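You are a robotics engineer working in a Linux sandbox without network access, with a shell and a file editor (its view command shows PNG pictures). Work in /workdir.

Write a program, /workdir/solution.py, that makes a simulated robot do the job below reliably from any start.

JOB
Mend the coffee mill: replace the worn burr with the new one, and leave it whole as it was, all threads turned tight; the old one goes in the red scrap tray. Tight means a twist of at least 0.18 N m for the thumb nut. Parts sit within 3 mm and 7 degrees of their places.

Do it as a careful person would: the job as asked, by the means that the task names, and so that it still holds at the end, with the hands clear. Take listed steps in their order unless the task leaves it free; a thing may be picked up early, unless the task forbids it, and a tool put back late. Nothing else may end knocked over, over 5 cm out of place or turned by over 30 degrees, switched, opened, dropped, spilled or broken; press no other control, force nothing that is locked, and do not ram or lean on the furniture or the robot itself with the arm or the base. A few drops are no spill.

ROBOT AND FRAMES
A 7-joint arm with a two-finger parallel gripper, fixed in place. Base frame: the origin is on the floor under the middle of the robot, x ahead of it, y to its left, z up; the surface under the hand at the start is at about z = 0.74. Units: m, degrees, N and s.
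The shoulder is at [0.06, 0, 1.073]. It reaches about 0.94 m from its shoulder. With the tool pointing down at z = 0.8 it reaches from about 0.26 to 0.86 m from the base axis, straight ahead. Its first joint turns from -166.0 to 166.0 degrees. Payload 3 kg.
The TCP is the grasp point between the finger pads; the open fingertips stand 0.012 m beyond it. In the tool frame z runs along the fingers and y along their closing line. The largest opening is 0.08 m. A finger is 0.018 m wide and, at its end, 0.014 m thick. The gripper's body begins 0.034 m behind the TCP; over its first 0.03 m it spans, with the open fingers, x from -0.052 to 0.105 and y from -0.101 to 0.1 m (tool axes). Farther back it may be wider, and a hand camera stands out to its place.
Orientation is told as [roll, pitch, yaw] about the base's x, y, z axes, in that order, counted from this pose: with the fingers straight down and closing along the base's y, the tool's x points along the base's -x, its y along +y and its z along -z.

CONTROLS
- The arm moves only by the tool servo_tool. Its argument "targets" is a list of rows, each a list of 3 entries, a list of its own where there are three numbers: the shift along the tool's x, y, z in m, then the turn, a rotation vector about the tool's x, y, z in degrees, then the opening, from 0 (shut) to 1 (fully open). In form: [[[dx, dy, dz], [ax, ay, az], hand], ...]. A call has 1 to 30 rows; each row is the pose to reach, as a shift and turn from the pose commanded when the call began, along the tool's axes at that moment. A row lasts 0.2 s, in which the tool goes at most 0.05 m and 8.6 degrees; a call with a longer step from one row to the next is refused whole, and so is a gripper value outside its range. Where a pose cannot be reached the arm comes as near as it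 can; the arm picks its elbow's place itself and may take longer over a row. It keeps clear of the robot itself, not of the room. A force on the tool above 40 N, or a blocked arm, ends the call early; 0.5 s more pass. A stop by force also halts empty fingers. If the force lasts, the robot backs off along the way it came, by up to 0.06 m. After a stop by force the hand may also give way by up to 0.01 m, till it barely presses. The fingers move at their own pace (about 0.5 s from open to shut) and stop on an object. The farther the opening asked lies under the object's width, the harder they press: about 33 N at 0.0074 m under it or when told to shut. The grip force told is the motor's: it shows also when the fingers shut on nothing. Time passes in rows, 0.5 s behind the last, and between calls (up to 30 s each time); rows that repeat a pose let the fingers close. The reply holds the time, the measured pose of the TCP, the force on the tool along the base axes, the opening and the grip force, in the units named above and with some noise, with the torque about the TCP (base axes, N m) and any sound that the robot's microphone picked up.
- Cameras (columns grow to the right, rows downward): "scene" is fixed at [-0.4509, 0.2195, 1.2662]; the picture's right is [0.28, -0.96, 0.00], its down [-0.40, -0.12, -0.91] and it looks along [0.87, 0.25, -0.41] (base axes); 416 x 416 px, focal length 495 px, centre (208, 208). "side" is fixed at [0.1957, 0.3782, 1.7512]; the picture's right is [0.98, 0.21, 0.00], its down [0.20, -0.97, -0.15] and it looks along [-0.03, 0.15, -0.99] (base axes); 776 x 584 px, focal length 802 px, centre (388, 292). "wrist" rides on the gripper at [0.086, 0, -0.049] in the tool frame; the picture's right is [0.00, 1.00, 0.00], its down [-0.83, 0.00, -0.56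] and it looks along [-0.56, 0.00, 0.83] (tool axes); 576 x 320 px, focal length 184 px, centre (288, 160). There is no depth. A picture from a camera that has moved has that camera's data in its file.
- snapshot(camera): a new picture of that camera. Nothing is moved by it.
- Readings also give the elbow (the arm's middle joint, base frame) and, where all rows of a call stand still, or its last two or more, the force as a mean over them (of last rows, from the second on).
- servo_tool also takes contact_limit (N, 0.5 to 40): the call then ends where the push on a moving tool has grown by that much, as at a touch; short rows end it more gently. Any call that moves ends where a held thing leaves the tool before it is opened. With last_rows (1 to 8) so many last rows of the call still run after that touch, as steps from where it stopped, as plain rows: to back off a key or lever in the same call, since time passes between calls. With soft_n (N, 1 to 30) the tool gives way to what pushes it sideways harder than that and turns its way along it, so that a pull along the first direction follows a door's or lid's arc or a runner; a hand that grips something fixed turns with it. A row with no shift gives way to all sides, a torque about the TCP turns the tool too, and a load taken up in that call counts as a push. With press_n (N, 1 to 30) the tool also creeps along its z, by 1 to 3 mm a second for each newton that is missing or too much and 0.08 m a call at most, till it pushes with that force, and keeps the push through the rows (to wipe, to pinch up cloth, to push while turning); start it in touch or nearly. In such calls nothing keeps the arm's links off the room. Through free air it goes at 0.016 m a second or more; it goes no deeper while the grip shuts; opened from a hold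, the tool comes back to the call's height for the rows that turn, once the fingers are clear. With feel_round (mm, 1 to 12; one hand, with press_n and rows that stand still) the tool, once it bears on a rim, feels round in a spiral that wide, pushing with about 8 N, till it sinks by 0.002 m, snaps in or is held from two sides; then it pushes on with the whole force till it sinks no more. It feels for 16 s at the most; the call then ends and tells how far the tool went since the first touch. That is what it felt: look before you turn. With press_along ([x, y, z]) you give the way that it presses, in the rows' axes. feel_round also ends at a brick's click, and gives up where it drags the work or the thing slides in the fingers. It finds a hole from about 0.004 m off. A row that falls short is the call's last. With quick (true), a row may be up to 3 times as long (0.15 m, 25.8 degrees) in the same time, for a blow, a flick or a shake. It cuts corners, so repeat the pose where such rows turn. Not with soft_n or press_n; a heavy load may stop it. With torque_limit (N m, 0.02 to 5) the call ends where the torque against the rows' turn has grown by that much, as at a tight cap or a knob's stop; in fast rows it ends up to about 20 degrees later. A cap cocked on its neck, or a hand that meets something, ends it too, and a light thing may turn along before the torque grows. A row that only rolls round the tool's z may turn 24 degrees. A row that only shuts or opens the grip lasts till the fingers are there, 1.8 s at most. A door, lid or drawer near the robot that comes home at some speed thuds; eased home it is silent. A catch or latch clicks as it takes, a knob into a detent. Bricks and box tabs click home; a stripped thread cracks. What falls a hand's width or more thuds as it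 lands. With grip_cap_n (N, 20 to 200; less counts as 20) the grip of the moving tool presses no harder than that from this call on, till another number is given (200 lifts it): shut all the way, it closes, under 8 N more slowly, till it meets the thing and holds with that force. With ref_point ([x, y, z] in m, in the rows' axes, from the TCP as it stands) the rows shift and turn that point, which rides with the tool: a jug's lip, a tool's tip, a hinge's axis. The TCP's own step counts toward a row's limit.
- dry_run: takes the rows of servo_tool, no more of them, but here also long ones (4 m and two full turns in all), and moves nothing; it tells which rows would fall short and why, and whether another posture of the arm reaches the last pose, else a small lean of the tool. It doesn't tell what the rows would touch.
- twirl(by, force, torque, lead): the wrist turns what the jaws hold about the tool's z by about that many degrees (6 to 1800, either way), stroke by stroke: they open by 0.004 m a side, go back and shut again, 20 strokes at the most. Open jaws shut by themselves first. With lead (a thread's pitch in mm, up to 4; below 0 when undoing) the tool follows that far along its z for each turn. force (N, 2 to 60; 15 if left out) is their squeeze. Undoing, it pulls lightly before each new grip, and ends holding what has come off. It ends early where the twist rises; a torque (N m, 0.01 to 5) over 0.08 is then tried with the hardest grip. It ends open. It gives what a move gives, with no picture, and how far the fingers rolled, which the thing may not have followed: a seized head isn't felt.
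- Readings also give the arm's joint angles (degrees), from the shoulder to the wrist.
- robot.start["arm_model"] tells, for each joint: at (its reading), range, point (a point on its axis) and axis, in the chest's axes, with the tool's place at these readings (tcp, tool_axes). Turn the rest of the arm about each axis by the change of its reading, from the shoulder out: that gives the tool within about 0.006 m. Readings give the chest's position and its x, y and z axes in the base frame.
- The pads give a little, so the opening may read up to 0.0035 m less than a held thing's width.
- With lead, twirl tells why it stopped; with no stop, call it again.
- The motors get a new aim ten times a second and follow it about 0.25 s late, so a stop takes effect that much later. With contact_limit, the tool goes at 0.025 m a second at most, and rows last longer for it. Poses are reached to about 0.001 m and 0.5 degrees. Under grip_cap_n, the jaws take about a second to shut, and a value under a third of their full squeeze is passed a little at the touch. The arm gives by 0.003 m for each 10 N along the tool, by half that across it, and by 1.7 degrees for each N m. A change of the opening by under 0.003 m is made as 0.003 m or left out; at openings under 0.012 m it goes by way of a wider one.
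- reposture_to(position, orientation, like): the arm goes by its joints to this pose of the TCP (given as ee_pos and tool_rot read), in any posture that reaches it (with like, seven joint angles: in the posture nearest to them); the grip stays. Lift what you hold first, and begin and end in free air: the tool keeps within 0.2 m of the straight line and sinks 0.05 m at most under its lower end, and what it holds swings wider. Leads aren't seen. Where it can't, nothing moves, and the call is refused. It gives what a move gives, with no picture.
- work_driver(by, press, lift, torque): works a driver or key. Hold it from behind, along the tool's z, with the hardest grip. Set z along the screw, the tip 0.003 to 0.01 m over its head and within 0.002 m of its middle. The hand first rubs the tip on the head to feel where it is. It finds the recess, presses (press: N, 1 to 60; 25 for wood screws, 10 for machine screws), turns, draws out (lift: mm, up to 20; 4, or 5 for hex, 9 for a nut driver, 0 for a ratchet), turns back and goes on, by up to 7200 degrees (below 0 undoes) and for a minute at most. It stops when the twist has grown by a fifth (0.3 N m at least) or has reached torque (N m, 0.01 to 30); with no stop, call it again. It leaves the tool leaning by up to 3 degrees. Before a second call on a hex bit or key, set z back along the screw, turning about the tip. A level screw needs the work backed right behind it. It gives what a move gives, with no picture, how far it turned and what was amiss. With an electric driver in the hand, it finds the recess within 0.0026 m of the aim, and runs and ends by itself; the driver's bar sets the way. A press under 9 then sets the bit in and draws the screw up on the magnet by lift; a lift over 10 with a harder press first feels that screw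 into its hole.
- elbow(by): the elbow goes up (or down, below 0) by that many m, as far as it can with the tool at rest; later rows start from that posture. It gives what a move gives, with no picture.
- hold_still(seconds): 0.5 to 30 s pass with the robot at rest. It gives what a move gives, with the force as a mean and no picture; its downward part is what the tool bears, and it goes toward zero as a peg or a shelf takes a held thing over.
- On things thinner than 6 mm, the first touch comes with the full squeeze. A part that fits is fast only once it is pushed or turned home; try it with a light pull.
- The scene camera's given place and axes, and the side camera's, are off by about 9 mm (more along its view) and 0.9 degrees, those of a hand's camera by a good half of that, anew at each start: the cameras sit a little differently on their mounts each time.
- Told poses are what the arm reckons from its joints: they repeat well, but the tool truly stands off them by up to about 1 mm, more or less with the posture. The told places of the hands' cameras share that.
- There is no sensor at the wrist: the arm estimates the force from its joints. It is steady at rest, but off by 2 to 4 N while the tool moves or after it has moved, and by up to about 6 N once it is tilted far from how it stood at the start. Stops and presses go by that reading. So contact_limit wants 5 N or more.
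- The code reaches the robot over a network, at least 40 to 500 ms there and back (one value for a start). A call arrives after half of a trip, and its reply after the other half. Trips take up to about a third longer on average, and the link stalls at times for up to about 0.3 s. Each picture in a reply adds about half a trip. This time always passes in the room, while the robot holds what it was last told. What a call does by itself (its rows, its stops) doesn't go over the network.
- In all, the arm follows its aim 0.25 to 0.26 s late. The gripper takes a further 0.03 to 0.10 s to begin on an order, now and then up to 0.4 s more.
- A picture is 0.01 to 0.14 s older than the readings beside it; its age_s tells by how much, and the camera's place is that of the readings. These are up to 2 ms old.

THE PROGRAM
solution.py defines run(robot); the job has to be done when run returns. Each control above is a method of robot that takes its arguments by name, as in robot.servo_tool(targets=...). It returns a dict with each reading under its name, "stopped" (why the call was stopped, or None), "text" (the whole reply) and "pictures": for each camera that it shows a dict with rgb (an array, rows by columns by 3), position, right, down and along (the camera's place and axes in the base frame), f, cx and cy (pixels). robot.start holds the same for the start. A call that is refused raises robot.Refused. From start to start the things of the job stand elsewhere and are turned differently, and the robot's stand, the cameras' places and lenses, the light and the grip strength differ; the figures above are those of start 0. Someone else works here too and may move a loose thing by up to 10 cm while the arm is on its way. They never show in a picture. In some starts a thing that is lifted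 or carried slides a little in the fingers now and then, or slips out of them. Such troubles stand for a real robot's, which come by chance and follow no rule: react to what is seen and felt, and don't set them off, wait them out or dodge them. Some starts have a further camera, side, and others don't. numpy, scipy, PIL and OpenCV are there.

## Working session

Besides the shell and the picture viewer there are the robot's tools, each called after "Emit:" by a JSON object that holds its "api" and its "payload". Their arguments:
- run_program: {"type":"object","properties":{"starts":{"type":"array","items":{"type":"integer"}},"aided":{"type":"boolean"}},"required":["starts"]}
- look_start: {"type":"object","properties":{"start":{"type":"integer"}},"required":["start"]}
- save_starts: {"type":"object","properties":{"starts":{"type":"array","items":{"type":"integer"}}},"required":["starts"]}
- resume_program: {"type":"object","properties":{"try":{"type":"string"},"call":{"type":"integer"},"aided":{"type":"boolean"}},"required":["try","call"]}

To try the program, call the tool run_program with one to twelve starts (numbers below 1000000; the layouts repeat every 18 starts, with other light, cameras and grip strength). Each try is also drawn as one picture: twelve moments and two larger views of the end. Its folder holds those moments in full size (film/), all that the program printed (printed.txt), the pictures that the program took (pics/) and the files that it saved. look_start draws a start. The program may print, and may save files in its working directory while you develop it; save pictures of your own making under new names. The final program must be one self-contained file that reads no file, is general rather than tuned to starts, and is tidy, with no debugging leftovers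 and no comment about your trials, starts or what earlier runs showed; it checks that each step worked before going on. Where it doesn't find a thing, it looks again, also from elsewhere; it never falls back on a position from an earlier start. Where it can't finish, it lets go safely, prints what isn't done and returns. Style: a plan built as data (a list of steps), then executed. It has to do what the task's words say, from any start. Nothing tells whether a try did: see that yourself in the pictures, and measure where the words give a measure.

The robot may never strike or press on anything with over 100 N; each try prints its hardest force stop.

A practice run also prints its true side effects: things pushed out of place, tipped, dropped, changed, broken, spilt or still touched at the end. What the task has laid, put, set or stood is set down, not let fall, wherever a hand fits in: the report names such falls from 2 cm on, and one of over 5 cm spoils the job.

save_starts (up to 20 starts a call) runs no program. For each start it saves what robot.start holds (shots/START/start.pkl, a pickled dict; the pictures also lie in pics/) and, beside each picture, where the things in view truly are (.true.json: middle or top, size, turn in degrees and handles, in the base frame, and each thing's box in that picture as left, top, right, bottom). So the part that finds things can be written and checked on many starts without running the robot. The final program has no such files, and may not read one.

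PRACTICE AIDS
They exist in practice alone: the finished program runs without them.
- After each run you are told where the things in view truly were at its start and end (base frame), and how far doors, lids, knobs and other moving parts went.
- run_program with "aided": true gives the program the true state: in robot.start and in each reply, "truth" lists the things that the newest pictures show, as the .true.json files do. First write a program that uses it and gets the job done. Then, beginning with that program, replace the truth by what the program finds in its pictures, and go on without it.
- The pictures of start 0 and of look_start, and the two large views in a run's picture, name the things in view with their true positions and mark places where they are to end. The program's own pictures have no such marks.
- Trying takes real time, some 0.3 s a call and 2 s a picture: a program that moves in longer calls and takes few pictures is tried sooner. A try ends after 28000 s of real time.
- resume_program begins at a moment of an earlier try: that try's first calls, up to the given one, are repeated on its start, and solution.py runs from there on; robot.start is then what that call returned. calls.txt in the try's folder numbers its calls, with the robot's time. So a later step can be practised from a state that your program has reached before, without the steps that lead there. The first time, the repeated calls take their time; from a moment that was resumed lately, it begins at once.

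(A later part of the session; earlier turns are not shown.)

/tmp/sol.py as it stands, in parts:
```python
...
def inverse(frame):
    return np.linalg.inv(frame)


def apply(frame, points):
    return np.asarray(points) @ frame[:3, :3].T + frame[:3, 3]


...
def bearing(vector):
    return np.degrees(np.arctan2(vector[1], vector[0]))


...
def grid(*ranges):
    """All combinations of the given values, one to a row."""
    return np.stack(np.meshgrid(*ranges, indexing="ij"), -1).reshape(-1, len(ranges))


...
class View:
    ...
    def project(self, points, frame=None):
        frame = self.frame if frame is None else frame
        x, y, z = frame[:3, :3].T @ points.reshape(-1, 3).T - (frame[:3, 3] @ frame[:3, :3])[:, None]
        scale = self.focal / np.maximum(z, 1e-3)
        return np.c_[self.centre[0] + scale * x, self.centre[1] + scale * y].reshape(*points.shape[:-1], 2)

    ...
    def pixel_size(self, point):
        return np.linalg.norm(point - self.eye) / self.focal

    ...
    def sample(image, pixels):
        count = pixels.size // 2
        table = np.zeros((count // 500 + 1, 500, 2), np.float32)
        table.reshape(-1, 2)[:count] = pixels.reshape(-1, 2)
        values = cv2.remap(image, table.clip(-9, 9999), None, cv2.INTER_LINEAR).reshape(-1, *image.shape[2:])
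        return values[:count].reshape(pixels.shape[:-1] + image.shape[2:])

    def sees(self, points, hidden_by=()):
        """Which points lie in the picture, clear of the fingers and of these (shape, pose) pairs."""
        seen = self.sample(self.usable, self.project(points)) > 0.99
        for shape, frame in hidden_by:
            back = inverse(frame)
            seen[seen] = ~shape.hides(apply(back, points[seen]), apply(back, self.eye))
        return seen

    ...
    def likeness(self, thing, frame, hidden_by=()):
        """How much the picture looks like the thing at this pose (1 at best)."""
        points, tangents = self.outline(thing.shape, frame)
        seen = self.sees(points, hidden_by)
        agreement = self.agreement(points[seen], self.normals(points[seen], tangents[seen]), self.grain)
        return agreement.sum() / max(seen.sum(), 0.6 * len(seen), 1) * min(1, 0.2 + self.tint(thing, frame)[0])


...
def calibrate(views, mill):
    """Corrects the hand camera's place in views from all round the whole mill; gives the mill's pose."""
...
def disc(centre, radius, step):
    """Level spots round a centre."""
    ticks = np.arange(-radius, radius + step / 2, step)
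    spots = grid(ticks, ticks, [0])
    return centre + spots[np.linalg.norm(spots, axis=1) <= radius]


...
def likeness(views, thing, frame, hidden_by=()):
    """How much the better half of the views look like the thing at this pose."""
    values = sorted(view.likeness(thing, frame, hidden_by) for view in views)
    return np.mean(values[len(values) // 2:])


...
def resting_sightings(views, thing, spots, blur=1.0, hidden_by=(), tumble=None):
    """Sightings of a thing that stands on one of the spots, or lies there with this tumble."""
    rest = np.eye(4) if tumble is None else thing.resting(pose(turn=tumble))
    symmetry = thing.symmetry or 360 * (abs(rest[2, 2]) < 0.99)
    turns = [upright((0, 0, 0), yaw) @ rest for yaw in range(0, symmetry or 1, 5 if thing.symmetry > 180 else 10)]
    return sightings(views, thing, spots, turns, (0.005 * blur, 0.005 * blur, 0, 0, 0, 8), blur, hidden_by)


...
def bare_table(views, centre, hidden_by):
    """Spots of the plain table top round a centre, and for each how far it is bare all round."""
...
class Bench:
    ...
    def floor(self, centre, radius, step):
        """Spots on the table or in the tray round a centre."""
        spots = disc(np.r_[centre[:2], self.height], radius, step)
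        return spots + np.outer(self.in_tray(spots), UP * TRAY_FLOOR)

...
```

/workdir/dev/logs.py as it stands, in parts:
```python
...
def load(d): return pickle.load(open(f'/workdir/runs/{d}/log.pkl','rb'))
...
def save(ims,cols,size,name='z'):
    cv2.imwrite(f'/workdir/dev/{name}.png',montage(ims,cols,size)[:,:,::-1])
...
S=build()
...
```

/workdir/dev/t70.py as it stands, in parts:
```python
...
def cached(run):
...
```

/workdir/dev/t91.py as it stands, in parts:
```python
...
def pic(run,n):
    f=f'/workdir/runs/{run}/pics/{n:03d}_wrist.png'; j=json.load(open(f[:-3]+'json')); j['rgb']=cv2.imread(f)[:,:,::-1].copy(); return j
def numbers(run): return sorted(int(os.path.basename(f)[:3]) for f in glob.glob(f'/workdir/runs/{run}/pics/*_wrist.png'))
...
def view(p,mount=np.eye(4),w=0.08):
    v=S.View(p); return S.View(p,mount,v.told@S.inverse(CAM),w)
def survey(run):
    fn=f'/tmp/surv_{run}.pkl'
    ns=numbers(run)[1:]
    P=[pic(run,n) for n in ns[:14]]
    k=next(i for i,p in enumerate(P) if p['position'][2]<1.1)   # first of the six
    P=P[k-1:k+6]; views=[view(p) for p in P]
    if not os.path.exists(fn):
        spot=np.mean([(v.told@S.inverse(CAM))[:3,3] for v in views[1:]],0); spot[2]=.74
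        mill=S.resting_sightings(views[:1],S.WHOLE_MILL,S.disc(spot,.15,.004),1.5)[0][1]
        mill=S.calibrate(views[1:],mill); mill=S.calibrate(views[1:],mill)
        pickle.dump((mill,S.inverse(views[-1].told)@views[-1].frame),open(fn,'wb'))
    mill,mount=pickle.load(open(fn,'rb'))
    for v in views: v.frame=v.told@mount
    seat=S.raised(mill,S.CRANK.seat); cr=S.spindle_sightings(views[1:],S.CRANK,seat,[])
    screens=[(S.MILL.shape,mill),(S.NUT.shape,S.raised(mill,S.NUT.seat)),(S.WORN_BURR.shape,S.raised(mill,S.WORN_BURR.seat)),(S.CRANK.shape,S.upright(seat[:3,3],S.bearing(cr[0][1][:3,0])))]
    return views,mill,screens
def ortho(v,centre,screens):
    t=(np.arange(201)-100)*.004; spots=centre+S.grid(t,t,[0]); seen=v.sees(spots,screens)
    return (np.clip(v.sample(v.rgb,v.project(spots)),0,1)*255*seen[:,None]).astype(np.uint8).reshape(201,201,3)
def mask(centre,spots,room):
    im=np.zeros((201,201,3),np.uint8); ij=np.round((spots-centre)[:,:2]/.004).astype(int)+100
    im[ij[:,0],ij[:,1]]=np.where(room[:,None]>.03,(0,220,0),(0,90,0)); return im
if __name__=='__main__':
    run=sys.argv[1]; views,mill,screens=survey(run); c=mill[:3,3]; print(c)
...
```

View /workdir/dev/z.png

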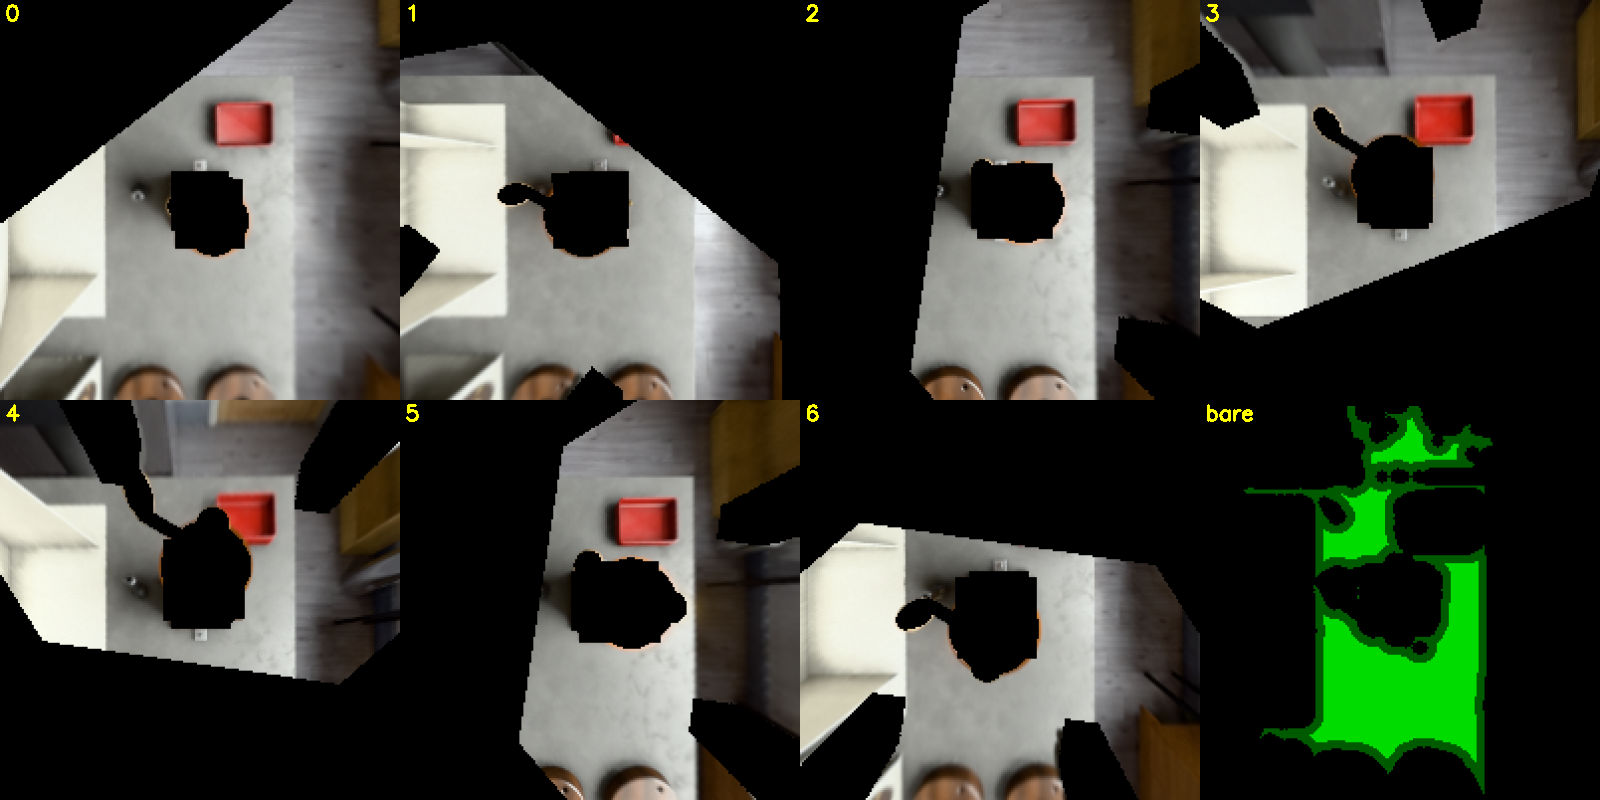

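```bash
cd /workdir/dev; export OMP_NUM_THREADS=1; ls ../runs | tr '\n' ' '; cat > t92.py <<'EOF'
from t91 import *
ALL=[os.path.basename(d) for p in ('013','014','015','016','018','020','021') for d in sorted(glob.glob(f'/workdir/runs/{p}_*'))]
def data(run):
    fn=f'/tmp/sv_{run}.pkl'
    if not os.path.exists(fn):
        views,mill,screens=survey(run); pickle.dump((mill,[f for _,f in screens]),open(fn,'wb'))
        return views,mill,screens
    mill,fs=pickle.load(open(fn,'rb')); mount=pickle.load(open(f'/tmp/surv_{run}.pkl','rb'))[1]
    P=[pic(run,n) for n in numbers(run)[1:15]]; k=next(i for i,p in enumerate(P) if p['position'][2]<1.1)
    return [view(p,mount) for p in P[k-1:k+6]],mill,list(zip([t.shape for t in (S.MILL,S.NUT,S.WORN_BURR,S.CRANK)],fs))
if __name__=='__main__':
    for run in ALL[int(sys.argv[1])::2]:
        try: print(run,np.round(data(run)[1][:3,3],3),flush=True)
        except Exception as e: print(run,'ERR',repr(e),flush=True)
EOF
(timeout 550 python t92.py 0 > /tmp/o0 2>&1 &) ; timeout 550 python t92.py 1 > /tmp/o1 2>&1; sleep 5; cat /tmp/o0 /tmp/o1 | grep -c .; grep ERR /tmp/o0 /tmp/o1
```

```text
002_start7 003_start7 004_start7 005_start7 006_start7 007_start7 008_start7 009_start0 009_start1 009_start10 009_start11 009_start12 009_start2 009_start3 009_start4 009_start5 009_start6 009_start8 009_start9 010_start10 010_start12 010_start3 010_start7 011_start10 011_start14 011_start16 011_start3 012_start0 012_start1 012_start10 012_start14 012_start15 012_start2 012_start4 012_start5 013_start18 013_start19 013_start20 013_start21 013_start22 013_start23 013_start24 013_start25 013_start26 013_start27 013_start28 013_start29 014_start30 014_start31 014_start32 014_start33 014_start34 014_start35 014_start36 014_start37 014_start38 014_start39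 014_start40 014_start41 015_start36 015_start42 015_start43 015_start44 015_start45 015_start46 015_start47 015_start48 015_start49 015_start50 015_start51 015_start52 016_start42 016_start49 016_start53 016_start54 016_start55 016_start56 016_start57 016_start58 016_start59 016_start60 016_start61 016_start62 017_start0 017_start1 017_start10 017_start12 017_start2 017_start3 017_start4 017_start5 017_start6 017_start7 017_start8 017_start9 018_start100 018_start101 018_start102 018_start103 018_start104 018_start105 018_start106 018_start107 018_start108 018_start109 018_start110 018_start111 019_start100 020_start205 020_start208 020_start212 020_start216 021_start112 021_start113 021_start114 021_start115 021_start116 021_start117 021_start118 021_start119 021_start120 021_start121 021_start122 021_start123 76
```

View /workdir/runs/021_start112/film.png

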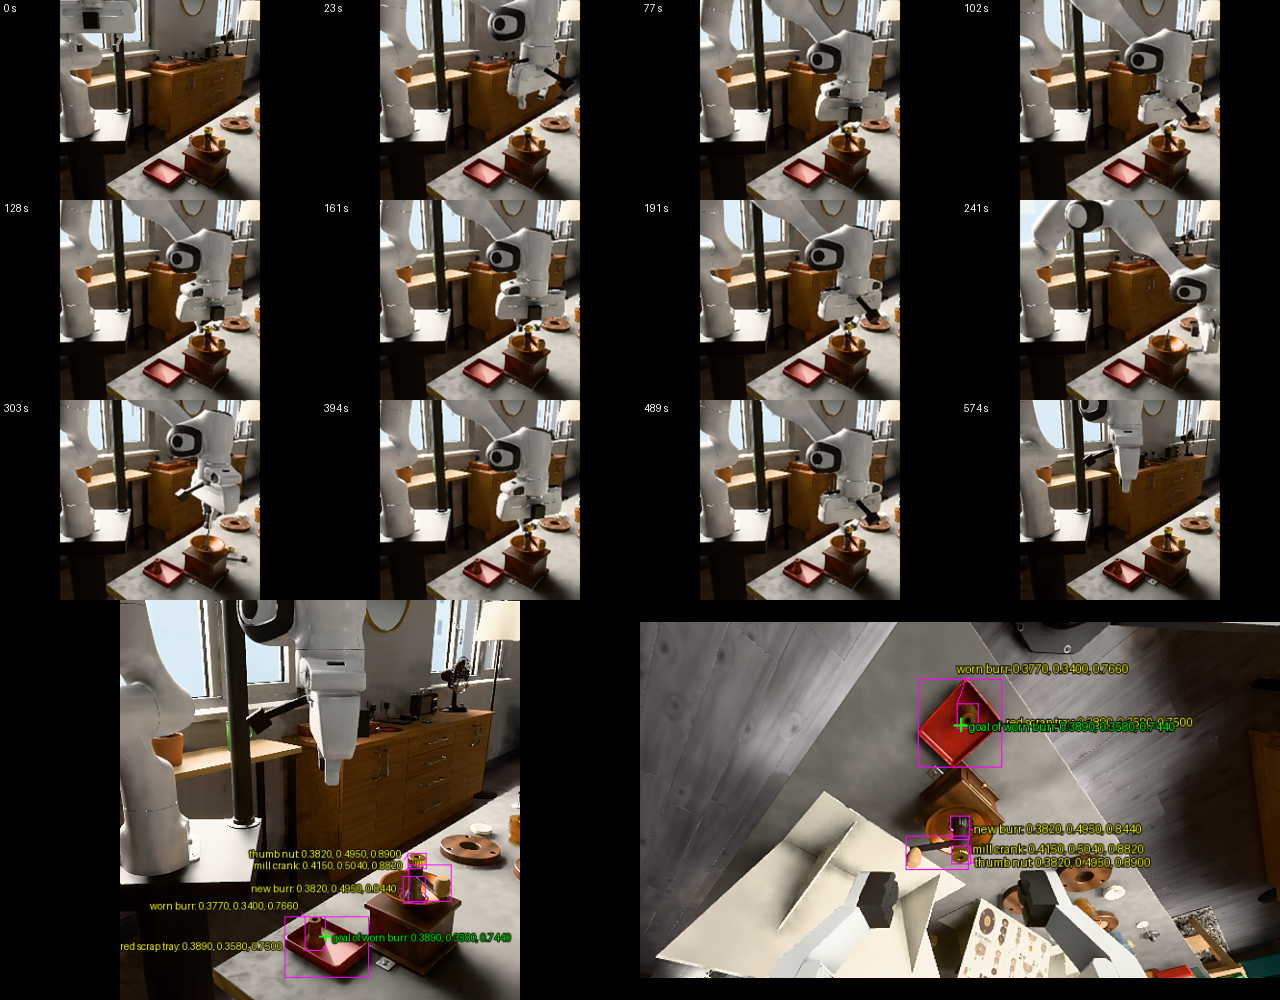

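```bash
cd /workdir/runs; python - <<'EOF'
L=[l.split() for l in open('021_start112/calls.txt')]
L=[l for l in L if l and l[0].isdigit()]
prev=0; out=[]
for l in L:
    t=float(l[1]); out.append('%s:%s%.1f'%(l[0],{'servo_tool':'s','reposture_to':'R','snapshot':'P'}.get(l[3],l[3]),t-prev)+(' '+' '.join(l[4:]) if l[4:] else '')); prev=t
print(' '.join(out))
EOF
cat /workdir/dev/trace.py /workdir/dev/rec.py
```

```text
1:R4.7 2:R1.1 3:P0.2 4:R4.1 5:R2.2 6:P0.2 7:R4.2 8:R0.9 9:P0.3 10:R4.1 11:R0.9 12:P0.3 13:R1.9 14:R1.1 15:P0.3 16:R3.3 17:R1.0 18:P0.3 19:R3.3 20:P0.3 21:s3.7 22:s1.1 23:s2.4 24:s1.2 25:s29.0 26:s1.3 27:s2.0 28:P0.3 29:s1.7 30:s3.0 31:s1.4 32:s2.9 33:s1.4 34:P0.2 35:s1.7 36:s3.0 37:s1.3 38:s3.0 39:s1.5 40:P0.3 41:s2.1 42:s3.0 43:s1.4 44:s3.0 45:s1.3 46:P0.3 47:s1.6 48:s3.0 49:s1.4 50:s2.9 51:s1.4 52:P0.2 53:s1.7 54:s3.0 55:s1.2 56:s2.9 57:s1.4 58:P0.3 59:s1.6 60:s3.0 61:s1.3 62:s3.0 63:s1.4 64:P0.3 65:s1.6 66:s2.9 67:s1.4 68:s3.0 69:s1.4 70:P0.2 71:s1.7 72:s2.9 73:s1.4 74:s3.0 75:s1.4 76:P0.3 77:s1.7 78:s2.9 79:s1.4 80:s3.0 81:s1.4 82:P0.3 83:s1.6 84:s2.9 85:s1.6 86:s1.1 87:s1.5 88:s2.9 89:s1.4 90:P0.2 91:s1.7 92:s3.0 93:s1.6 94:s1.9 95:R10.7 96:R1.3 97:P0.3 98:s1.8 99:s2.3 100:s1.5 101:s1.6 102:s1.9 103:R1.4 104:R1.9 105:R1.0 106:P0.3 107:s2.2 108:s3.0 109:s1.4 110:s3.1 111:R10.8 112:R1.2 113:P0.2 114:s1.9 115:s2.2 116:s1.1 117:s1.6 118:s1.5 119:R1.3 120:R5.6 121:P0.3 122:s1.5 123:s2.9 124:s1.4 125:s4.9 126:R3.7 127:R1.3 128:P0.3 129:s2.4 130:s3.4 131:s1.3 132:s1.6 133:s1.2 134:R3.8 135:P0.3 136:s1.8 137:s3.0 138:s1.9 139:s2.6 140:R2.0 141:R3.1 142:P0.3 143:s1.7 144:s6.7 145:s1.4 146:s1.6 147:P0.2 148:s2.8 149:R2.2 150:R1.2 151:P0.3 152:s7.6 153:s3.0 154:s1.3 155:s2.6 156:R1.9 157:R4.1 158:R0.9 159:P0.3 160:s1.8 161:s3.8 162:s1.3 163:s1.6 164:P0.3 165:s2.4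 166:R2.5 167:R2.1 168:P0.3 169:s1.6 170:s3.0 171:s1.4 172:P0.2 173:s2.8 174:R2.2 175:R4.4 176:P0.3 177:s1.7 178:s2.0 179:s17.4 180:s1.8 181:s1.5 182:P0.3 183:s1.7 184:R5.5 185:R1.0 186:s1.9 187:P0.3 188:s1.4 189:s2.0 190:s2.9 191:s1.4 192:s3.0 193:s1.3 194:P0.3 195:s2.5 196:s2.9 197:s1.2 198:s3.0 199:s1.3 200:P0.3 201:s2.0 202:s3.0 203:s1.6 204:s3.0 205:s1.4 206:P0.2 207:s2.2 208:s3.0 209:s1.4 210:s2.9 211:s1.4 212:P0.3 213:s2.0 214:s3.0 215:s1.3 216:s3.0 217:s1.3 218:P0.5 219:s2.0 220:s3.0 221:s1.3 222:s3.0 223:s1.4 224:P0.3 225:s2.0 226:s3.0 227:s1.4 228:s3.0 229:s1.3 230:P0.3 231:s2.1 232:s2.9 233:s1.4 234:s3.0 235:s1.3 236:P0.3 237:s2.1 238:s3.0 239:s1.4 240:s3.0 241:s1.3 242:P0.3 243:s1.5 244:s1.7 245:s3.0 246:s1.2 247:s3.0 248:s1.4 249:P0.4 250:s2.1 251:s3.0 252:s1.3 253:s3.0 254:s1.3 255:P0.3 256:s1.5 257:s1.1 258:s1.2 259:P0.3 260:s1.7 261:s1.1 262:s1.2 263:s1.2 264:s1.2 265:s1.1 266:s1.2 267:s1.2 268:s1.2 269:s1.1 270:s1.2 271:s1.2 272:s1.1 273:s1.2 274:s1.2 275:s1.2 276:s1.1 277:s1.2 278:s1.2 279:s1.3 280:s1.6 281:s1.4 282:P0.3 283:P0.4 284:P0.6 285:R2.8 286:R1.3 287:P0.2 288:s2.4 289:s2.0


# ---- practice only: tracing
def _fmt(x):
    if isinstance(x, Thing): return x.name
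    if isinstance(x, np.ndarray) and x.shape == (4, 4): return '(%.4f %.4f %.4f t%.0f y%.0f)' % (*x[:3, 3], tilt_of(x), bearing(x[:3, 0]))
    if isinstance(x, (float, np.floating)): return '%.4f' % x
    if isinstance(x, Stance): return 'stance %.3f sw%d lean%.0f %s' % (x.cost, x.swing, np.degrees(np.arcsin(x.tool[2, 0])), np.round(x.tool[:3, 3], 3))
    return str(x)
_J = []
def _truth(part):
    name = {'crank': 'mill crank', 'scrap tray': 'red scrap tray', 'leaflet stand': 'fermenting jar leaflet'}.get(part.name, part.name)
    for x in (_J[0].arm.reading.get('truth') or []):
        if x['name'] == name: return 'TRUE c%s t%s y%s' % (x['centre'], x['tilt'], x['yaw'])
    return ''
def _wrap(cls, name, show):
    f = getattr(cls, name)
    def g(self, *a, **k):
        pre = getattr(getattr(self, 'bench', None), 'hold', None)
        r = f(self, *a, **k)
        t = show(self, a, r, pre)
        if t: print('  ' + t)
        return r
    g.__name__ = name; setattr(cls, name, g)
def _centre(p, f): return np.round(apply(f, (p.shape.cloud.min(0) + p.shape.cloud.max(0)) / 2), 4)
_init = Job.__init__
def _i(self, robot): _init(self, robot); _J[:] = [self]
Job.__init__ = _i
_bf = best_first; _last = [[]]
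def best_first(s):
    r = _bf(s); _last[0] = r; return r
def _top(): return str([(round(float(a), 2), round(tilt_of(f))) for a, f in _last[0][:3]])
_wrap(Sight, 'spot', lambda s, a, r, p: 'spot %s %s %s %s' % (a[0].name, _top(), _fmt(s.places.get(a[0])) if r else 'NO', '' if r else _truth(a[0])))
_wrap(Sight, 'lying', lambda s, a, r, p: a[3] > 0.1 and 'lying %s %s %s' % (a[0].name, _top(), r and _fmt(r[0][1])))
_wrap(Sight, 'examine', lambda s, a, r, p: 'examine %s %s %s %s' % (a[0].name, _top(), (_fmt(s.places[a[0]]), _centre(a[0], s.places[a[0]])) if r else 'NO', _truth(a[0])))
_wrap(Sight, 'see_hold', lambda s, a, r, p: np.abs(s.bench.hold - p).max() > 1e-6 and 'hold moved %s %s' % (np.round((s.bench.hold - p)[:3, 3] * 1e3, 1), np.round(turn_of(s.bench.hold @ inverse(p)), 1)))
_rises = []
def _sos(s, a, r, p):
    import sys
    if sys._getframe(2).f_code.co_name == 'start_stroke' and r is not None: print('%.1f' % (r * 1e3), end=' '); return
    return 'on spindle %s %s %s' % (a[0].name, None if r is None else round(r * 1e3, 1), '' if r is None or not a[0].symmetry else round(turn_of(inverse(s.bench.seats[a[0]]) @ s.places[a[0]])[2], 1))
_wrap(Sight, 'see_on_spindle', _sos)
def _ch(s, a, r, p):
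    import sys
    return sys._getframe(2).f_code.co_name not in ('look_from', 'regrasp_cost') and len(a[0]) != 1 and '%s %s' % (sys._getframe(2).f_code.co_name, _fmt(r))
_wrap(Bench, 'choose', _ch)
_wrap(Job, 'lower', lambda s, a, r, p: 'short %.1f (goal tilt %.0f)' % (r * 1e3, tilt_of(a[0])))
_wrap(Arm, 'feel_down', lambda s, a, r, p: 'felt z%.4f %s' % (s.tool[2, 3] - _J[0].bench.height, (s.reading['stopped'] or '')[18:60]))
_wrap(Job, 'grip', lambda s, a, r, p: not r and 'grip missed %.4f' % s.arm.width)
_wrap(Job, 'reach_for', lambda s, a, r, p: not r and 'reach_for False %s' % (s.arm.reading['stopped'] or '')[:40])
def _tn(s, a, r, p):
    if abs(a[0]) < 10: print(int(np.clip(round((s.arm.width - .0244) * 1e4), 0, 9)), end='')
_wrap(Job, 'turn_nut', _tn)
_lose = Bench.lose
def _l(self, thing):
    if thing is self.load and not self.arm.holding: print('  SLIP %s at %.3f from mill, z %.3f clock %s %s' % (thing.name, apart(self.arm.tool, self.places[MILL]), self.arm.tool[2, 3] - self.height, self.arm.reading['clock'], _truth(thing)))
    _lose(self, thing)
Bench.lose = _l
_perform = perform
def perform(job, action, arguments):
    print('\n#', action.__name__, *map(_fmt, arguments), job.arm.reading['clock'], end=' ')
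    return _perform(job, action, arguments)


# ---- practice only: record all replies
import pickle as _pk, time as _tm
class _Rec:
    def __init__(s, robot):
        s._r = robot; s.start = robot.start; s.Refused = robot.Refused; s.log = [('start', {}, robot.start)]; s.tag = ''
    def __getattr__(s, name):
        f = getattr(s._r, name)
        def call(**k):
            import sys
            fr = sys._getframe(1); st = []
            while fr and len(st) < 7:
                st.append(fr.f_code.co_name); fr = fr.f_back
            try:
                r = f(**k)
            except s.Refused as e:
                s.log.append((name, dict(k, stack=st), {'refused': str(e)})); print('REFUSED', name, e); raise
            s.log.append((name, dict(k, stack=st), r))
            return r
        return call
_run = run
def run(robot):
    rec = _Rec(robot); t = _tm.time(); c = _tm.process_time()
    try:
        _run(rec)
    finally:
        _pk.dump(rec.log, open('log.pkl', 'wb')); print('real %.0f s, cpu %.0f s' % (_tm.time() - t, _tm.process_time() - c))
```

```bash
cd /workdir/dev; export OMP_NUM_THREADS=1; cat > t93.py <<'EOF'
from t92 import *
ims=[]
for run in ALL:
    views,mill,screens=data(run); c=mill[:3,3]
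    spots,room=S.bare_table(views,c,screens)
    O=np.array([ortho(v,c,screens) for v in views]).astype(float); O[O.sum(-1)==0]=np.nan
    with np.errstate(all='ignore'): med=np.nan_to_num(np.nanmedian(O,0))
    m=mask(c,spots,room); im=(0.75*med+0.3*m).clip(0,255).astype(np.uint8)
    ims.append((run[1:3]+'_'+run[9:],im))
save(ims[:40],8,(201,201),'z'); save(ims[40:],8,(201,201),'z2')
EOF
python -W ignore t93.py
```

```text
(no output)
```

View /workdir/dev/z.png

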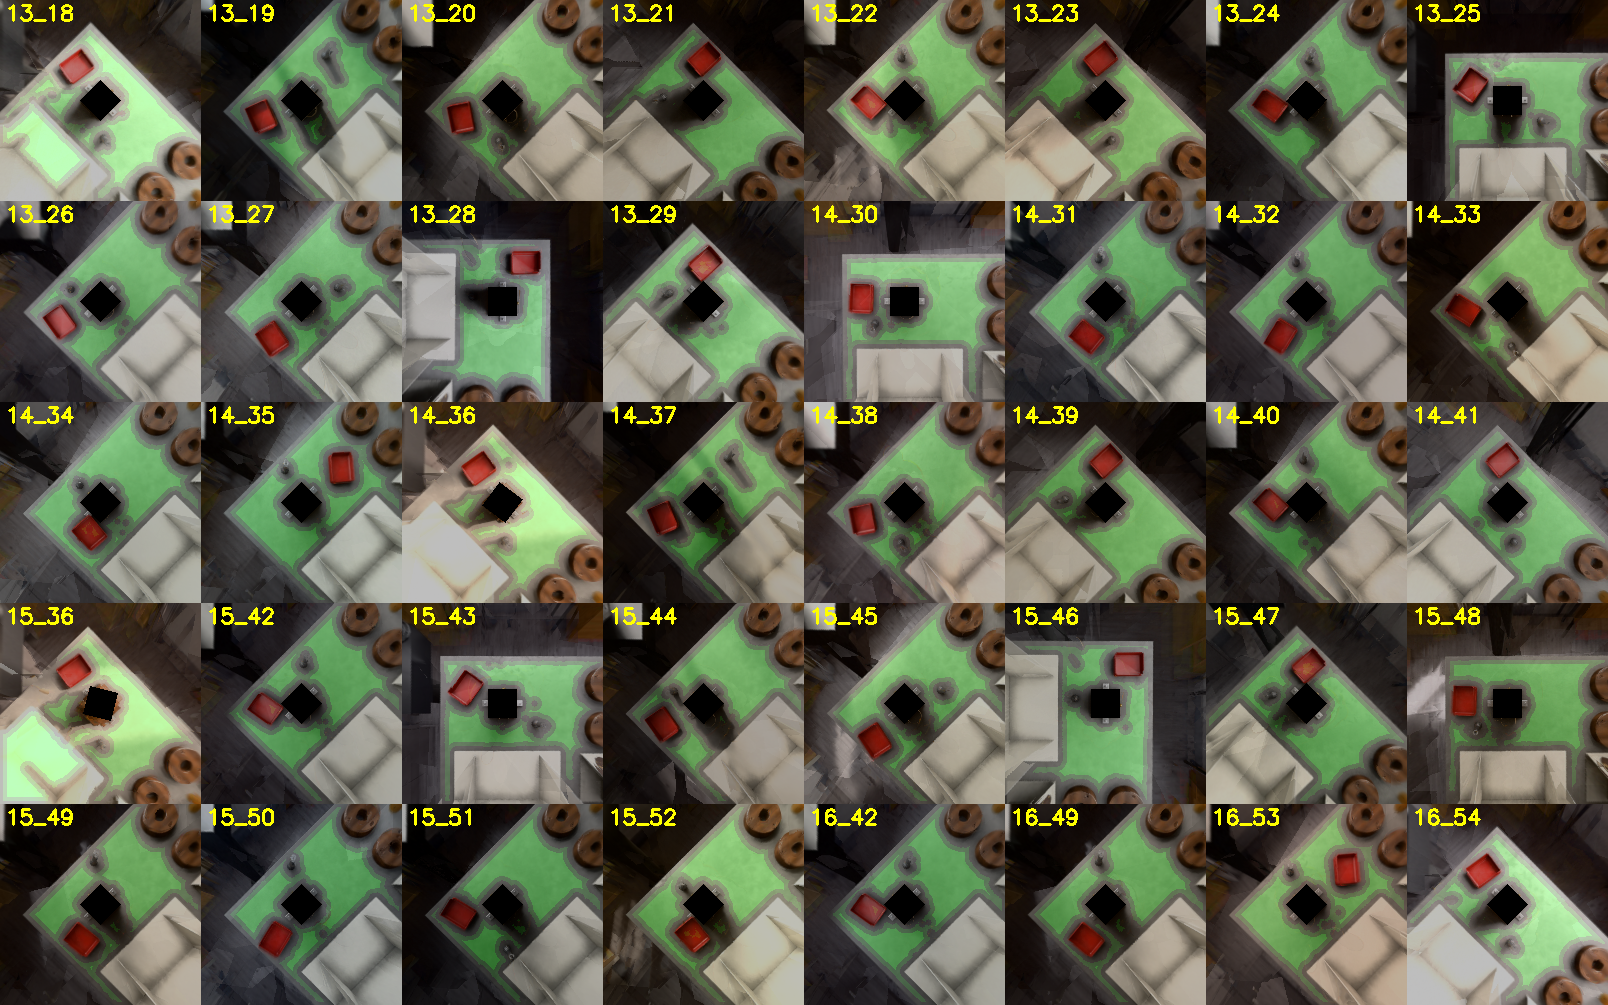

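View /workdir/dev/z2.png

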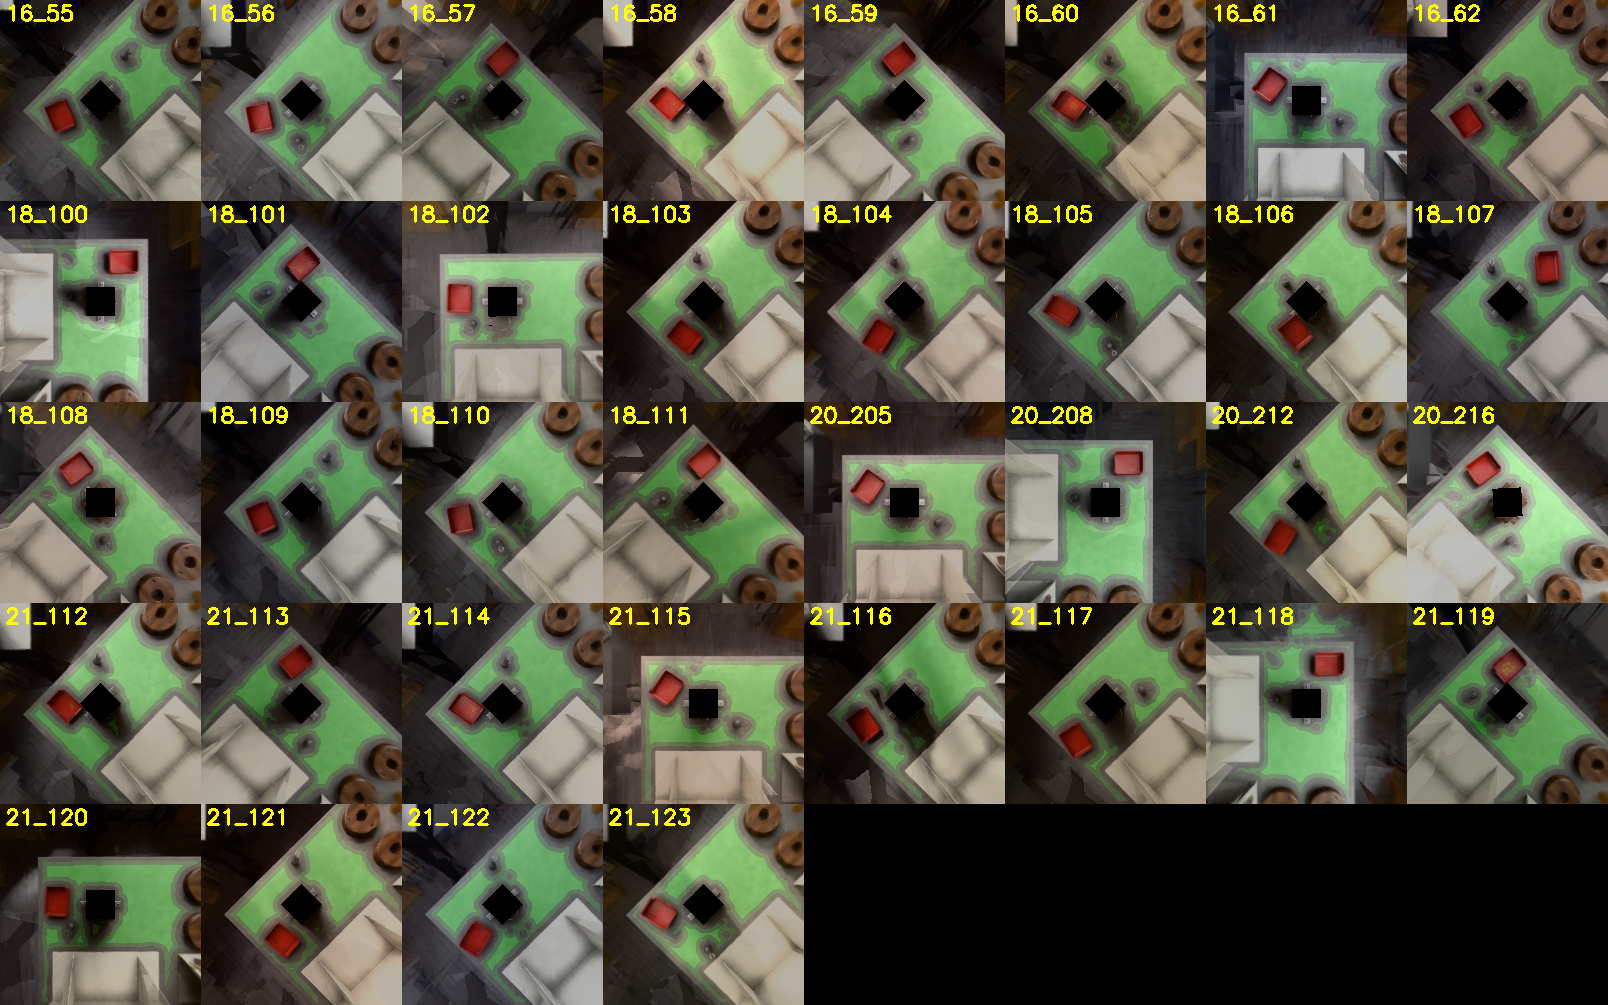

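```bash
cd /workdir/dev; export OMP_NUM_THREADS=1; cat > t94.py <<'EOF'
from t92 import *
import t70
T=(np.arange(201)-100)*.004
def layout(run): return int(run.split('start')[1])%18
REF={layout(r):r for r in t70.RUNS}
def outside(run,centre):
    job=t70.cached(REF[layout(run)]); L=job.places[S.LEAFLET]; loc=S.apply(S.inverse(L),job.bench.bare)
    p=S.apply(S.inverse(L),centre+S.grid(T,T,[0])); lo,hi=loc[:,1].min(),loc[:,1].max()
    side=(p[:,1]<lo-.03) if -lo<hi else (p[:,1]>hi+.03)
    return ((p[:,0]<loc[:,0].min()-.03)|side).reshape(201,201),(loc[:,0].min(),lo,hi)
def stack(run):
    fn=f'/tmp/st_{run}.pkl'
    if not os.path.exists(fn):
        views,mill,screens=data(run); c=mill[:3,3]; spots=c+S.grid(T,T,[0])
        seen=np.array([v.sees(spots,screens) for v in views])
        E=np.array([v.sample(cv2.dilate(v.energy,np.ones((3,3))),v.project(spots)) for v in views])**.5
        tone=np.array([v.sample(v.tone,v.project(spots)) for v in views])
        pickle.dump((seen,E.astype('f2'),tone.astype('f2'),outside(run,c)),open(fn,'wb'))
    seen,E,tone,out=pickle.load(open(fn,'rb')); return seen,E.astype('f4'),tone.astype('f4'),out[0]
R=np.hypot(*S.grid(T,T).T)
def region(plain,neck=.012):
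    room=cv2.distanceTransform(np.pad(np.uint8(plain).reshape(201,201),1),cv2.DIST_L2,5)[1:-1,1:-1]*.004
    lab=cv2.connectedComponents(np.uint8(room>neck))[1].ravel(); j=np.isin(lab,lab[(R<.12)&(lab>0)])
    return j,room.ravel()
def sweep(stat,ths,runs=ALL,show=8):
    rows=[]
    for run in runs:
        seen,E,tone,out=stack(run); out=out.ravel()
        pl=((E<.035)&seen).sum(0); j0,r0=region((pl>=2)&(pl>.4*seen.sum(0))); ref=j0&(r0>.03)&~out&(R<.25)
        f=stat(seen,E,tone); ok=leak=np.inf
        for th in ths:
            j,r=region(f(th))
            if ok==np.inf and (j&(r>.03)&ref).sum()>.75*ref.sum(): ok=th
            if (j&out).sum()>20: leak=th; break
        rows.append((run[1:3]+'_'+run[9:],ok,leak))
    print('need',[(n,round(float(a),3)) for n,a,b in sorted(rows,key=lambda x:-x[1])[:show]],'median %.3f'%np.median([a for _,a,b in rows]))
    print('leak',[(n,round(float(b),3)) for n,a,b in sorted(rows,key=lambda x:x[2])[:show]],'median %.3f'%np.median([b for _,a,b in rows]))
    print('ratio',[(n,round(float(b/a),2)) for n,a,b in sorted(rows,key=lambda x:x[2]/x[1])[:show]],flush=True)
def old(share):
    def stat(seen,E,tone):
        def f(th): pl=((E<th)&seen).sum(0); return (pl>=2)&(pl>share*seen.sum(0))
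        return f
    return stat
if __name__=='__main__':
    for l,r in REF.items(): print(l,np.round(outside(r,np.zeros(3))[1],2),end=' ')
    print()
    ths=.008*1.08**np.arange(40)
    for share in (.4,.6): print(share); sweep(old(share),ths)
    for run in ('015_start36','018_start108','020_start216','014_start36'): print(run,[(n,pic(run,n)['position'][2]) for n in numbers(run)[:9]],S.bearing(data(run)[1][:3,0]))
EOF
python -W ignore t94.py
```

```text
0 [-0.46 -0.25  0.37] 1 [-0.46 -0.25  0.37] 2 [-0.46 -0.25  0.37] 3 [-0.46 -0.25  0.37] 4 [-0.46 -0.25  0.37] 5 [-0.46 -0.26  0.37] 6 [-0.46 -0.25  0.37] 7 [-0.46 -0.25  0.37] 8 [-0.46 -0.25  0.37] 17 [-0.46 -0.25  0.37] 13 [-0.46 -0.25  0.37] 9 [-0.46 -0.25  0.37] 10 [-0.46 -0.25  0.37] 11 [-0.46 -0.25  0.36] 12 [-0.46 -0.25  0.38] 14 [-0.46 -0.25  0.37] 15 [-0.46 -0.25  0.37] 16 [-0.46 -0.25  0.37] 
0.4
need [('14_37', 0.03), ('14_40', 0.03), ('13_22', 0.027), ('16_55', 0.027), ('16_61', 0.027), ('16_62', 0.027), ('18_101', 0.027), ('18_109', 0.027)] median 0.022
leak [('21_118', 0.035), ('18_111', 0.043), ('13_20', 0.047), ('13_24', 0.047), ('16_59', 0.047), ('18_104', 0.047), ('18_107', 0.047), ('21_112', 0.047)] median 0.075
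ratio [('13_24', 1.85), ('18_111', 1.85), ('21_118', 1.85), ('18_107', 2.0), ('18_109', 2.0), ('18_104', 2.16), ('14_37', 2.16), ('15_47', 2.16)]
0.6
need [('14_37', 0.087), ('16_53', 0.069), ('13_25', 0.059), ('16_61', 0.055), ('14_41', 0.051), ('15_43', 0.051), ('15_52', 0.051), ('16_56', 0.051)] median 0.035
leak [('21_118', 0.043), ('13_20', 0.051), ('15_47', 0.064), ('18_104', 0.064), ('21_113', 0.069), ('16_59', 0.075), ('18_109', 0.075), ('18_107', 0.081)] median 0.118
ratio [('21_117', 1.59), ('21_118', 1.59), ('13_20', 1.59), ('16_53', 1.71), ('21_115', 1.71), ('15_43', 1.85), ('15_47', 1.85), ('18_109', 1.85)]
015_start36 [(0, 1.1858), (4, 1.1608), (8, 1.0403), (12, 1.0403), (16, 1.0402), (19, 0.9899), (23, 0.9902), (27, 0.99), (37, 0.9473)] 75.82391600027923
018_start108 [(0, 1.1966), (4, 1.16), (8, 1.0394), (12, 1.0402), (16, 1.0399), (19, 0.9899), (22, 0.9902), (25, 0.9905), (35, 0.9476)] 0.8973120521885316
020_start216 [(0, 1.2252), (4, 1.1597), (8, 1.0397), (12, 1.0395), (16, 1.0396), (20, 0.9898), (22, 0.9899), (25, 0.9894), (37, 0.863)] 2.7472513085369106
014_start36 [(0, 1.1858), (4, 1.1607), (7, 1.0402), (11, 1.0407), (15, 1.0408), (18, 0.9909), (21, 0.9915), (24, 0.9902), (34, 0.9468)] 53.124503117774886
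```

```bash
cd /workdir/dev; export OMP_NUM_THREADS=1; cat > t95.py <<'EOF'
from t92 import *
ims=[]
for run in [r for r in ALL if int(r.split('start')[1])%18==0]:
    P=[pic(run,n) for n in numbers(run)[1:8]]; views=[view(p) for p in P]
    c=data(run)[1][:3,3]
    step=1.6*1.5*views[0].pixel_size(c)
    for dx in (0,.002,.004):
        f=S.resting_sightings(views[:1],S.WHOLE_MILL,S.disc(c+(dx,dx/2,0),.25,step),1.5)
        print(run,[(round(float(s),2),round(S.bearing(x[:3,0]))) for s,x in f[:2]],end=' | ')
    mill=f[0][1]; mill=S.calibrate(views[1:],mill); mill=S.calibrate(views[1:],mill)
    print(np.round(mill[:3,3],4),round(S.bearing(mill[:3,0]),1),'like %.2f'%S.likeness(views[1:],S.WHOLE_MILL,mill),flush=True)
    ims.append((run,P[0]['rgb']))
save(ims,2,(576,320))
EOF
python -W ignore t95.py; grep -h "thumb nut middle" ../runs/018_start108/*.txt | head -2; grep -n "survey" -A3 ../runs/020_start216/printed.txt | head
```

```text
013_start18 [(0.47, 46), (0.23, 29)] | 013_start18 [(0.47, 46), (0.32, 57)] | 013_start18 [(0.47, 46), (0.35, 46)] | [0.2114 0.6078 0.74  ] 45.1 like 0.65
014_start36 [(0.5, 46), (0.28, 29)] | 014_start36 [(0.45, 0), (0.26, 30)] | 014_start36 [(0.45, 55), (0.25, 30)] | [0.2129 0.6075 0.74  ] 52.9 like 0.52
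015_start36 [(0.4, 53), (0.33, 38)] | 015_start36 [(0.39, 53), (0.27, 29)] | 015_start36 [(0.44, 0), (0.29, 34)] | [0.2128 0.6076 0.74  ] 2.2 like 0.38
016_start54 [(0.5, 46), (0.26, 33)] | 016_start54 [(0.51, 46), (0.23, 60)] | 016_start54 [(0.48, 45), (0.31, 53)] | [0.2126 0.6079 0.74  ] 44.9 like 0.63
018_start108 [(0.46, 48), (0.31, 55)] | 018_start108 [(0.39, -1), (0.32, 55)] | 018_start108 [(0.45, 48), (0.28, 32)] | [0.2128 0.6076 0.74  ] 45.0 like 0.67
020_start216 [(0.48, 45), (0.3, 55)] | 020_start216 [(0.48, 45), (0.25, 38)] | 020_start216 [(0.48, 45), (0.24, 38)] | [0.2128 0.6081 0.74  ] 44.9 like 0.68
2:# survey 0.0   spot mill [(0.48, 0), (0.32, 0), (0.22, 0)] (0.2124 0.6088 0.7400 t0 y45) 
3-  spot leaflet stand [(0.63, 0), (0.44, 0), (0.2, 0)] (0.4262 0.4192 0.7402 t0 y-45) 
4-  spot scrap tray [(0.71, 0), (0.49, 0), (0.36, 0)] (0.0831 0.5145 0.7402 t0 y127) 
5-  spot new burr [(0.58, 0), (0.2, 0), (0.2, 0)] (0.3645 0.6198 0.7402 t0 y0) 
```

View /workdir/dev/z.png

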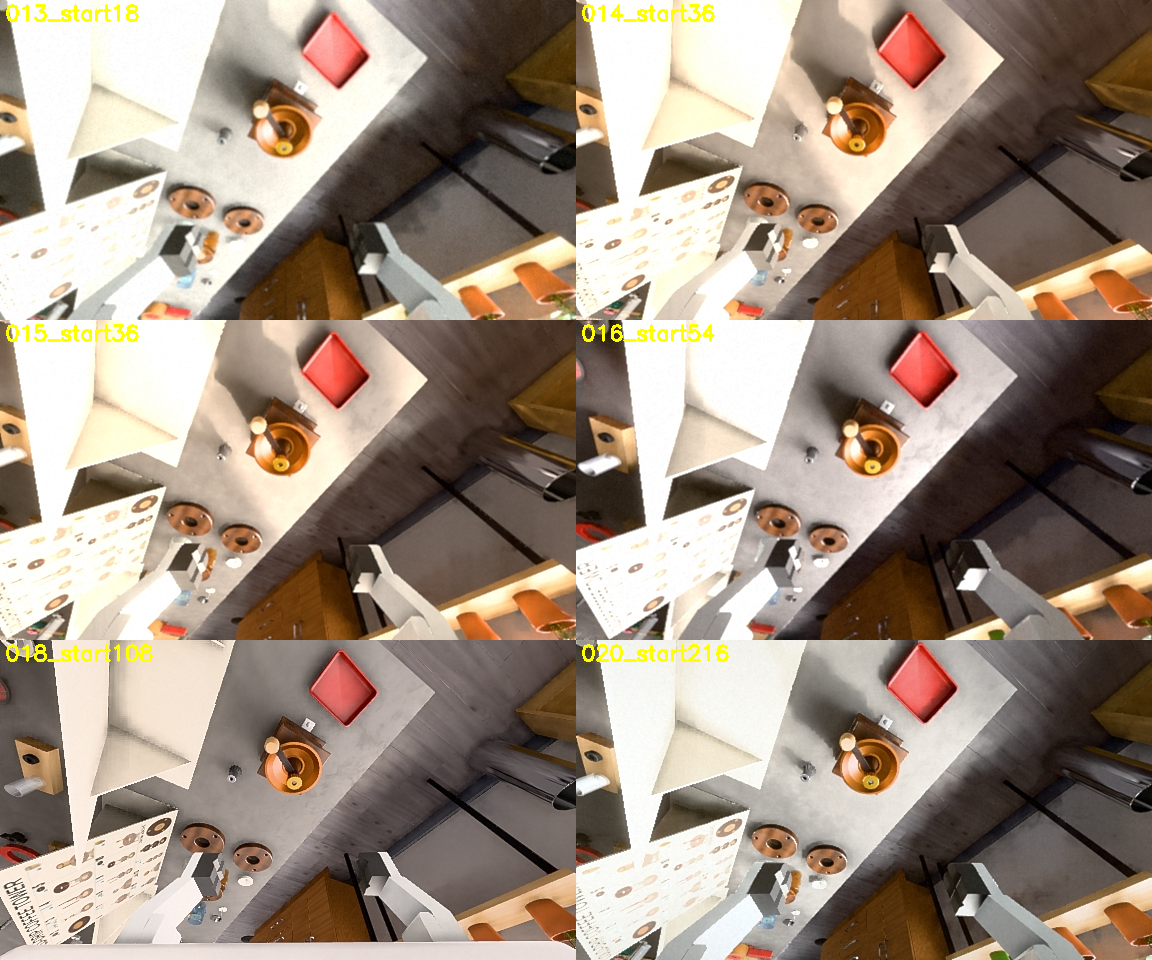

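```bash
cd /workdir/dev; export OMP_NUM_THREADS=1; cat > t96.py <<'EOF'
from t94 import *
def second(seen,E,share=.4):
    Es=np.sort(np.where(seen,E,np.inf),0); k=np.maximum(np.floor(share*seen.sum(0)+1e-9).astype(int),1)
    return Es[k,np.arange(Es.shape[1])]
def adaptive(q,rad,add=0):
    def stat(seen,E,tone):
        e=second(seen,E); base=np.percentile(e[(R<rad)&np.isfinite(e)],q)+add
        return lambda k: e<k*base
    return stat
def mean_(clip):
    def stat(seen,E,tone):
        n=seen.sum(0); e=np.where(n>=2,(np.minimum(E,clip)*seen).sum(0)/np.maximum(n,1),np.inf)
        return lambda th: e<th
    return stat
if __name__=='__main__':
    ks=1.0*1.06**np.arange(50)
    for q,rad,add in ((25,.2,0),(50,.2,0),(25,.2,.01)): print('adaptive',q,rad,add); sweep(adaptive(q,rad,add),ks*(.6 if add else 1),show=6)
    print('mean'); sweep(mean_(.06),.015*1.04**np.arange(35),show=6)
EOF
python -W ignore t96.py
```

```text
adaptive 25 0.2 0
need [('13_19', 3.4), ('14_36', 3.4), ('15_36', 3.4), ('15_43', 3.207), ('14_30', 3.026), ('18_100', 3.026)] median 2.133
leak [('13_24', 3.207), ('18_111', 3.207), ('18_107', 3.604), ('16_55', 3.82), ('18_109', 3.82), ('16_57', 4.049)] median 7.686
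ratio [('18_111', 1.79), ('13_24', 1.9), ('21_118', 1.9), ('18_107', 2.01), ('18_109', 2.01), ('15_47', 2.13)]
adaptive 50 0.2 0
need [('14_30', 2.012), ('15_43', 2.012), ('18_100', 2.012), ('18_102', 2.012), ('18_108', 2.012), ('13_28', 1.898)] median 1.504
leak [('13_24', 2.261), ('18_111', 2.54), ('18_104', 2.854), ('18_107', 2.854), ('15_47', 3.026), ('16_55', 3.026)] median 5.581
ratio [('13_24', 1.79), ('18_111', 1.79), ('18_107', 1.9), ('21_118', 1.9), ('18_109', 2.01), ('18_104', 2.01)]
adaptive 25 0.2 0.01
need [('13_19', 1.357), ('14_37', 1.357), ('15_36', 1.357), ('15_43', 1.357), ('13_22', 1.28), ('13_25', 1.28)] median 1.075
leak [('18_111', 1.815), ('13_24', 1.924), ('18_107', 2.04), ('21_118', 2.04), ('18_104', 2.162), ('18_109', 2.162)] median 3.762
ratio [('21_118', 1.79), ('18_111', 1.79), ('13_24', 1.9), ('18_109', 1.9), ('18_107', 2.01), ('15_47', 2.13)]
mean
need [('14_37', 0.036), ('16_61', 0.034), ('16_62', 0.034), ('13_27', 0.033), ('15_48', 0.033), ('16_55', 0.033)] median 0.029
leak [('21_118', 0.037), ('15_36', 0.045), ('16_59', 0.045), ('13_20', 0.047), ('18_104', 0.047), ('18_111', 0.047)] median 0.055
ratio [('21_118', 1.37), ('13_24', 1.54), ('18_107', 1.54), ('18_109', 1.54), ('14_37', 1.54), ('15_47', 1.6)]
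```

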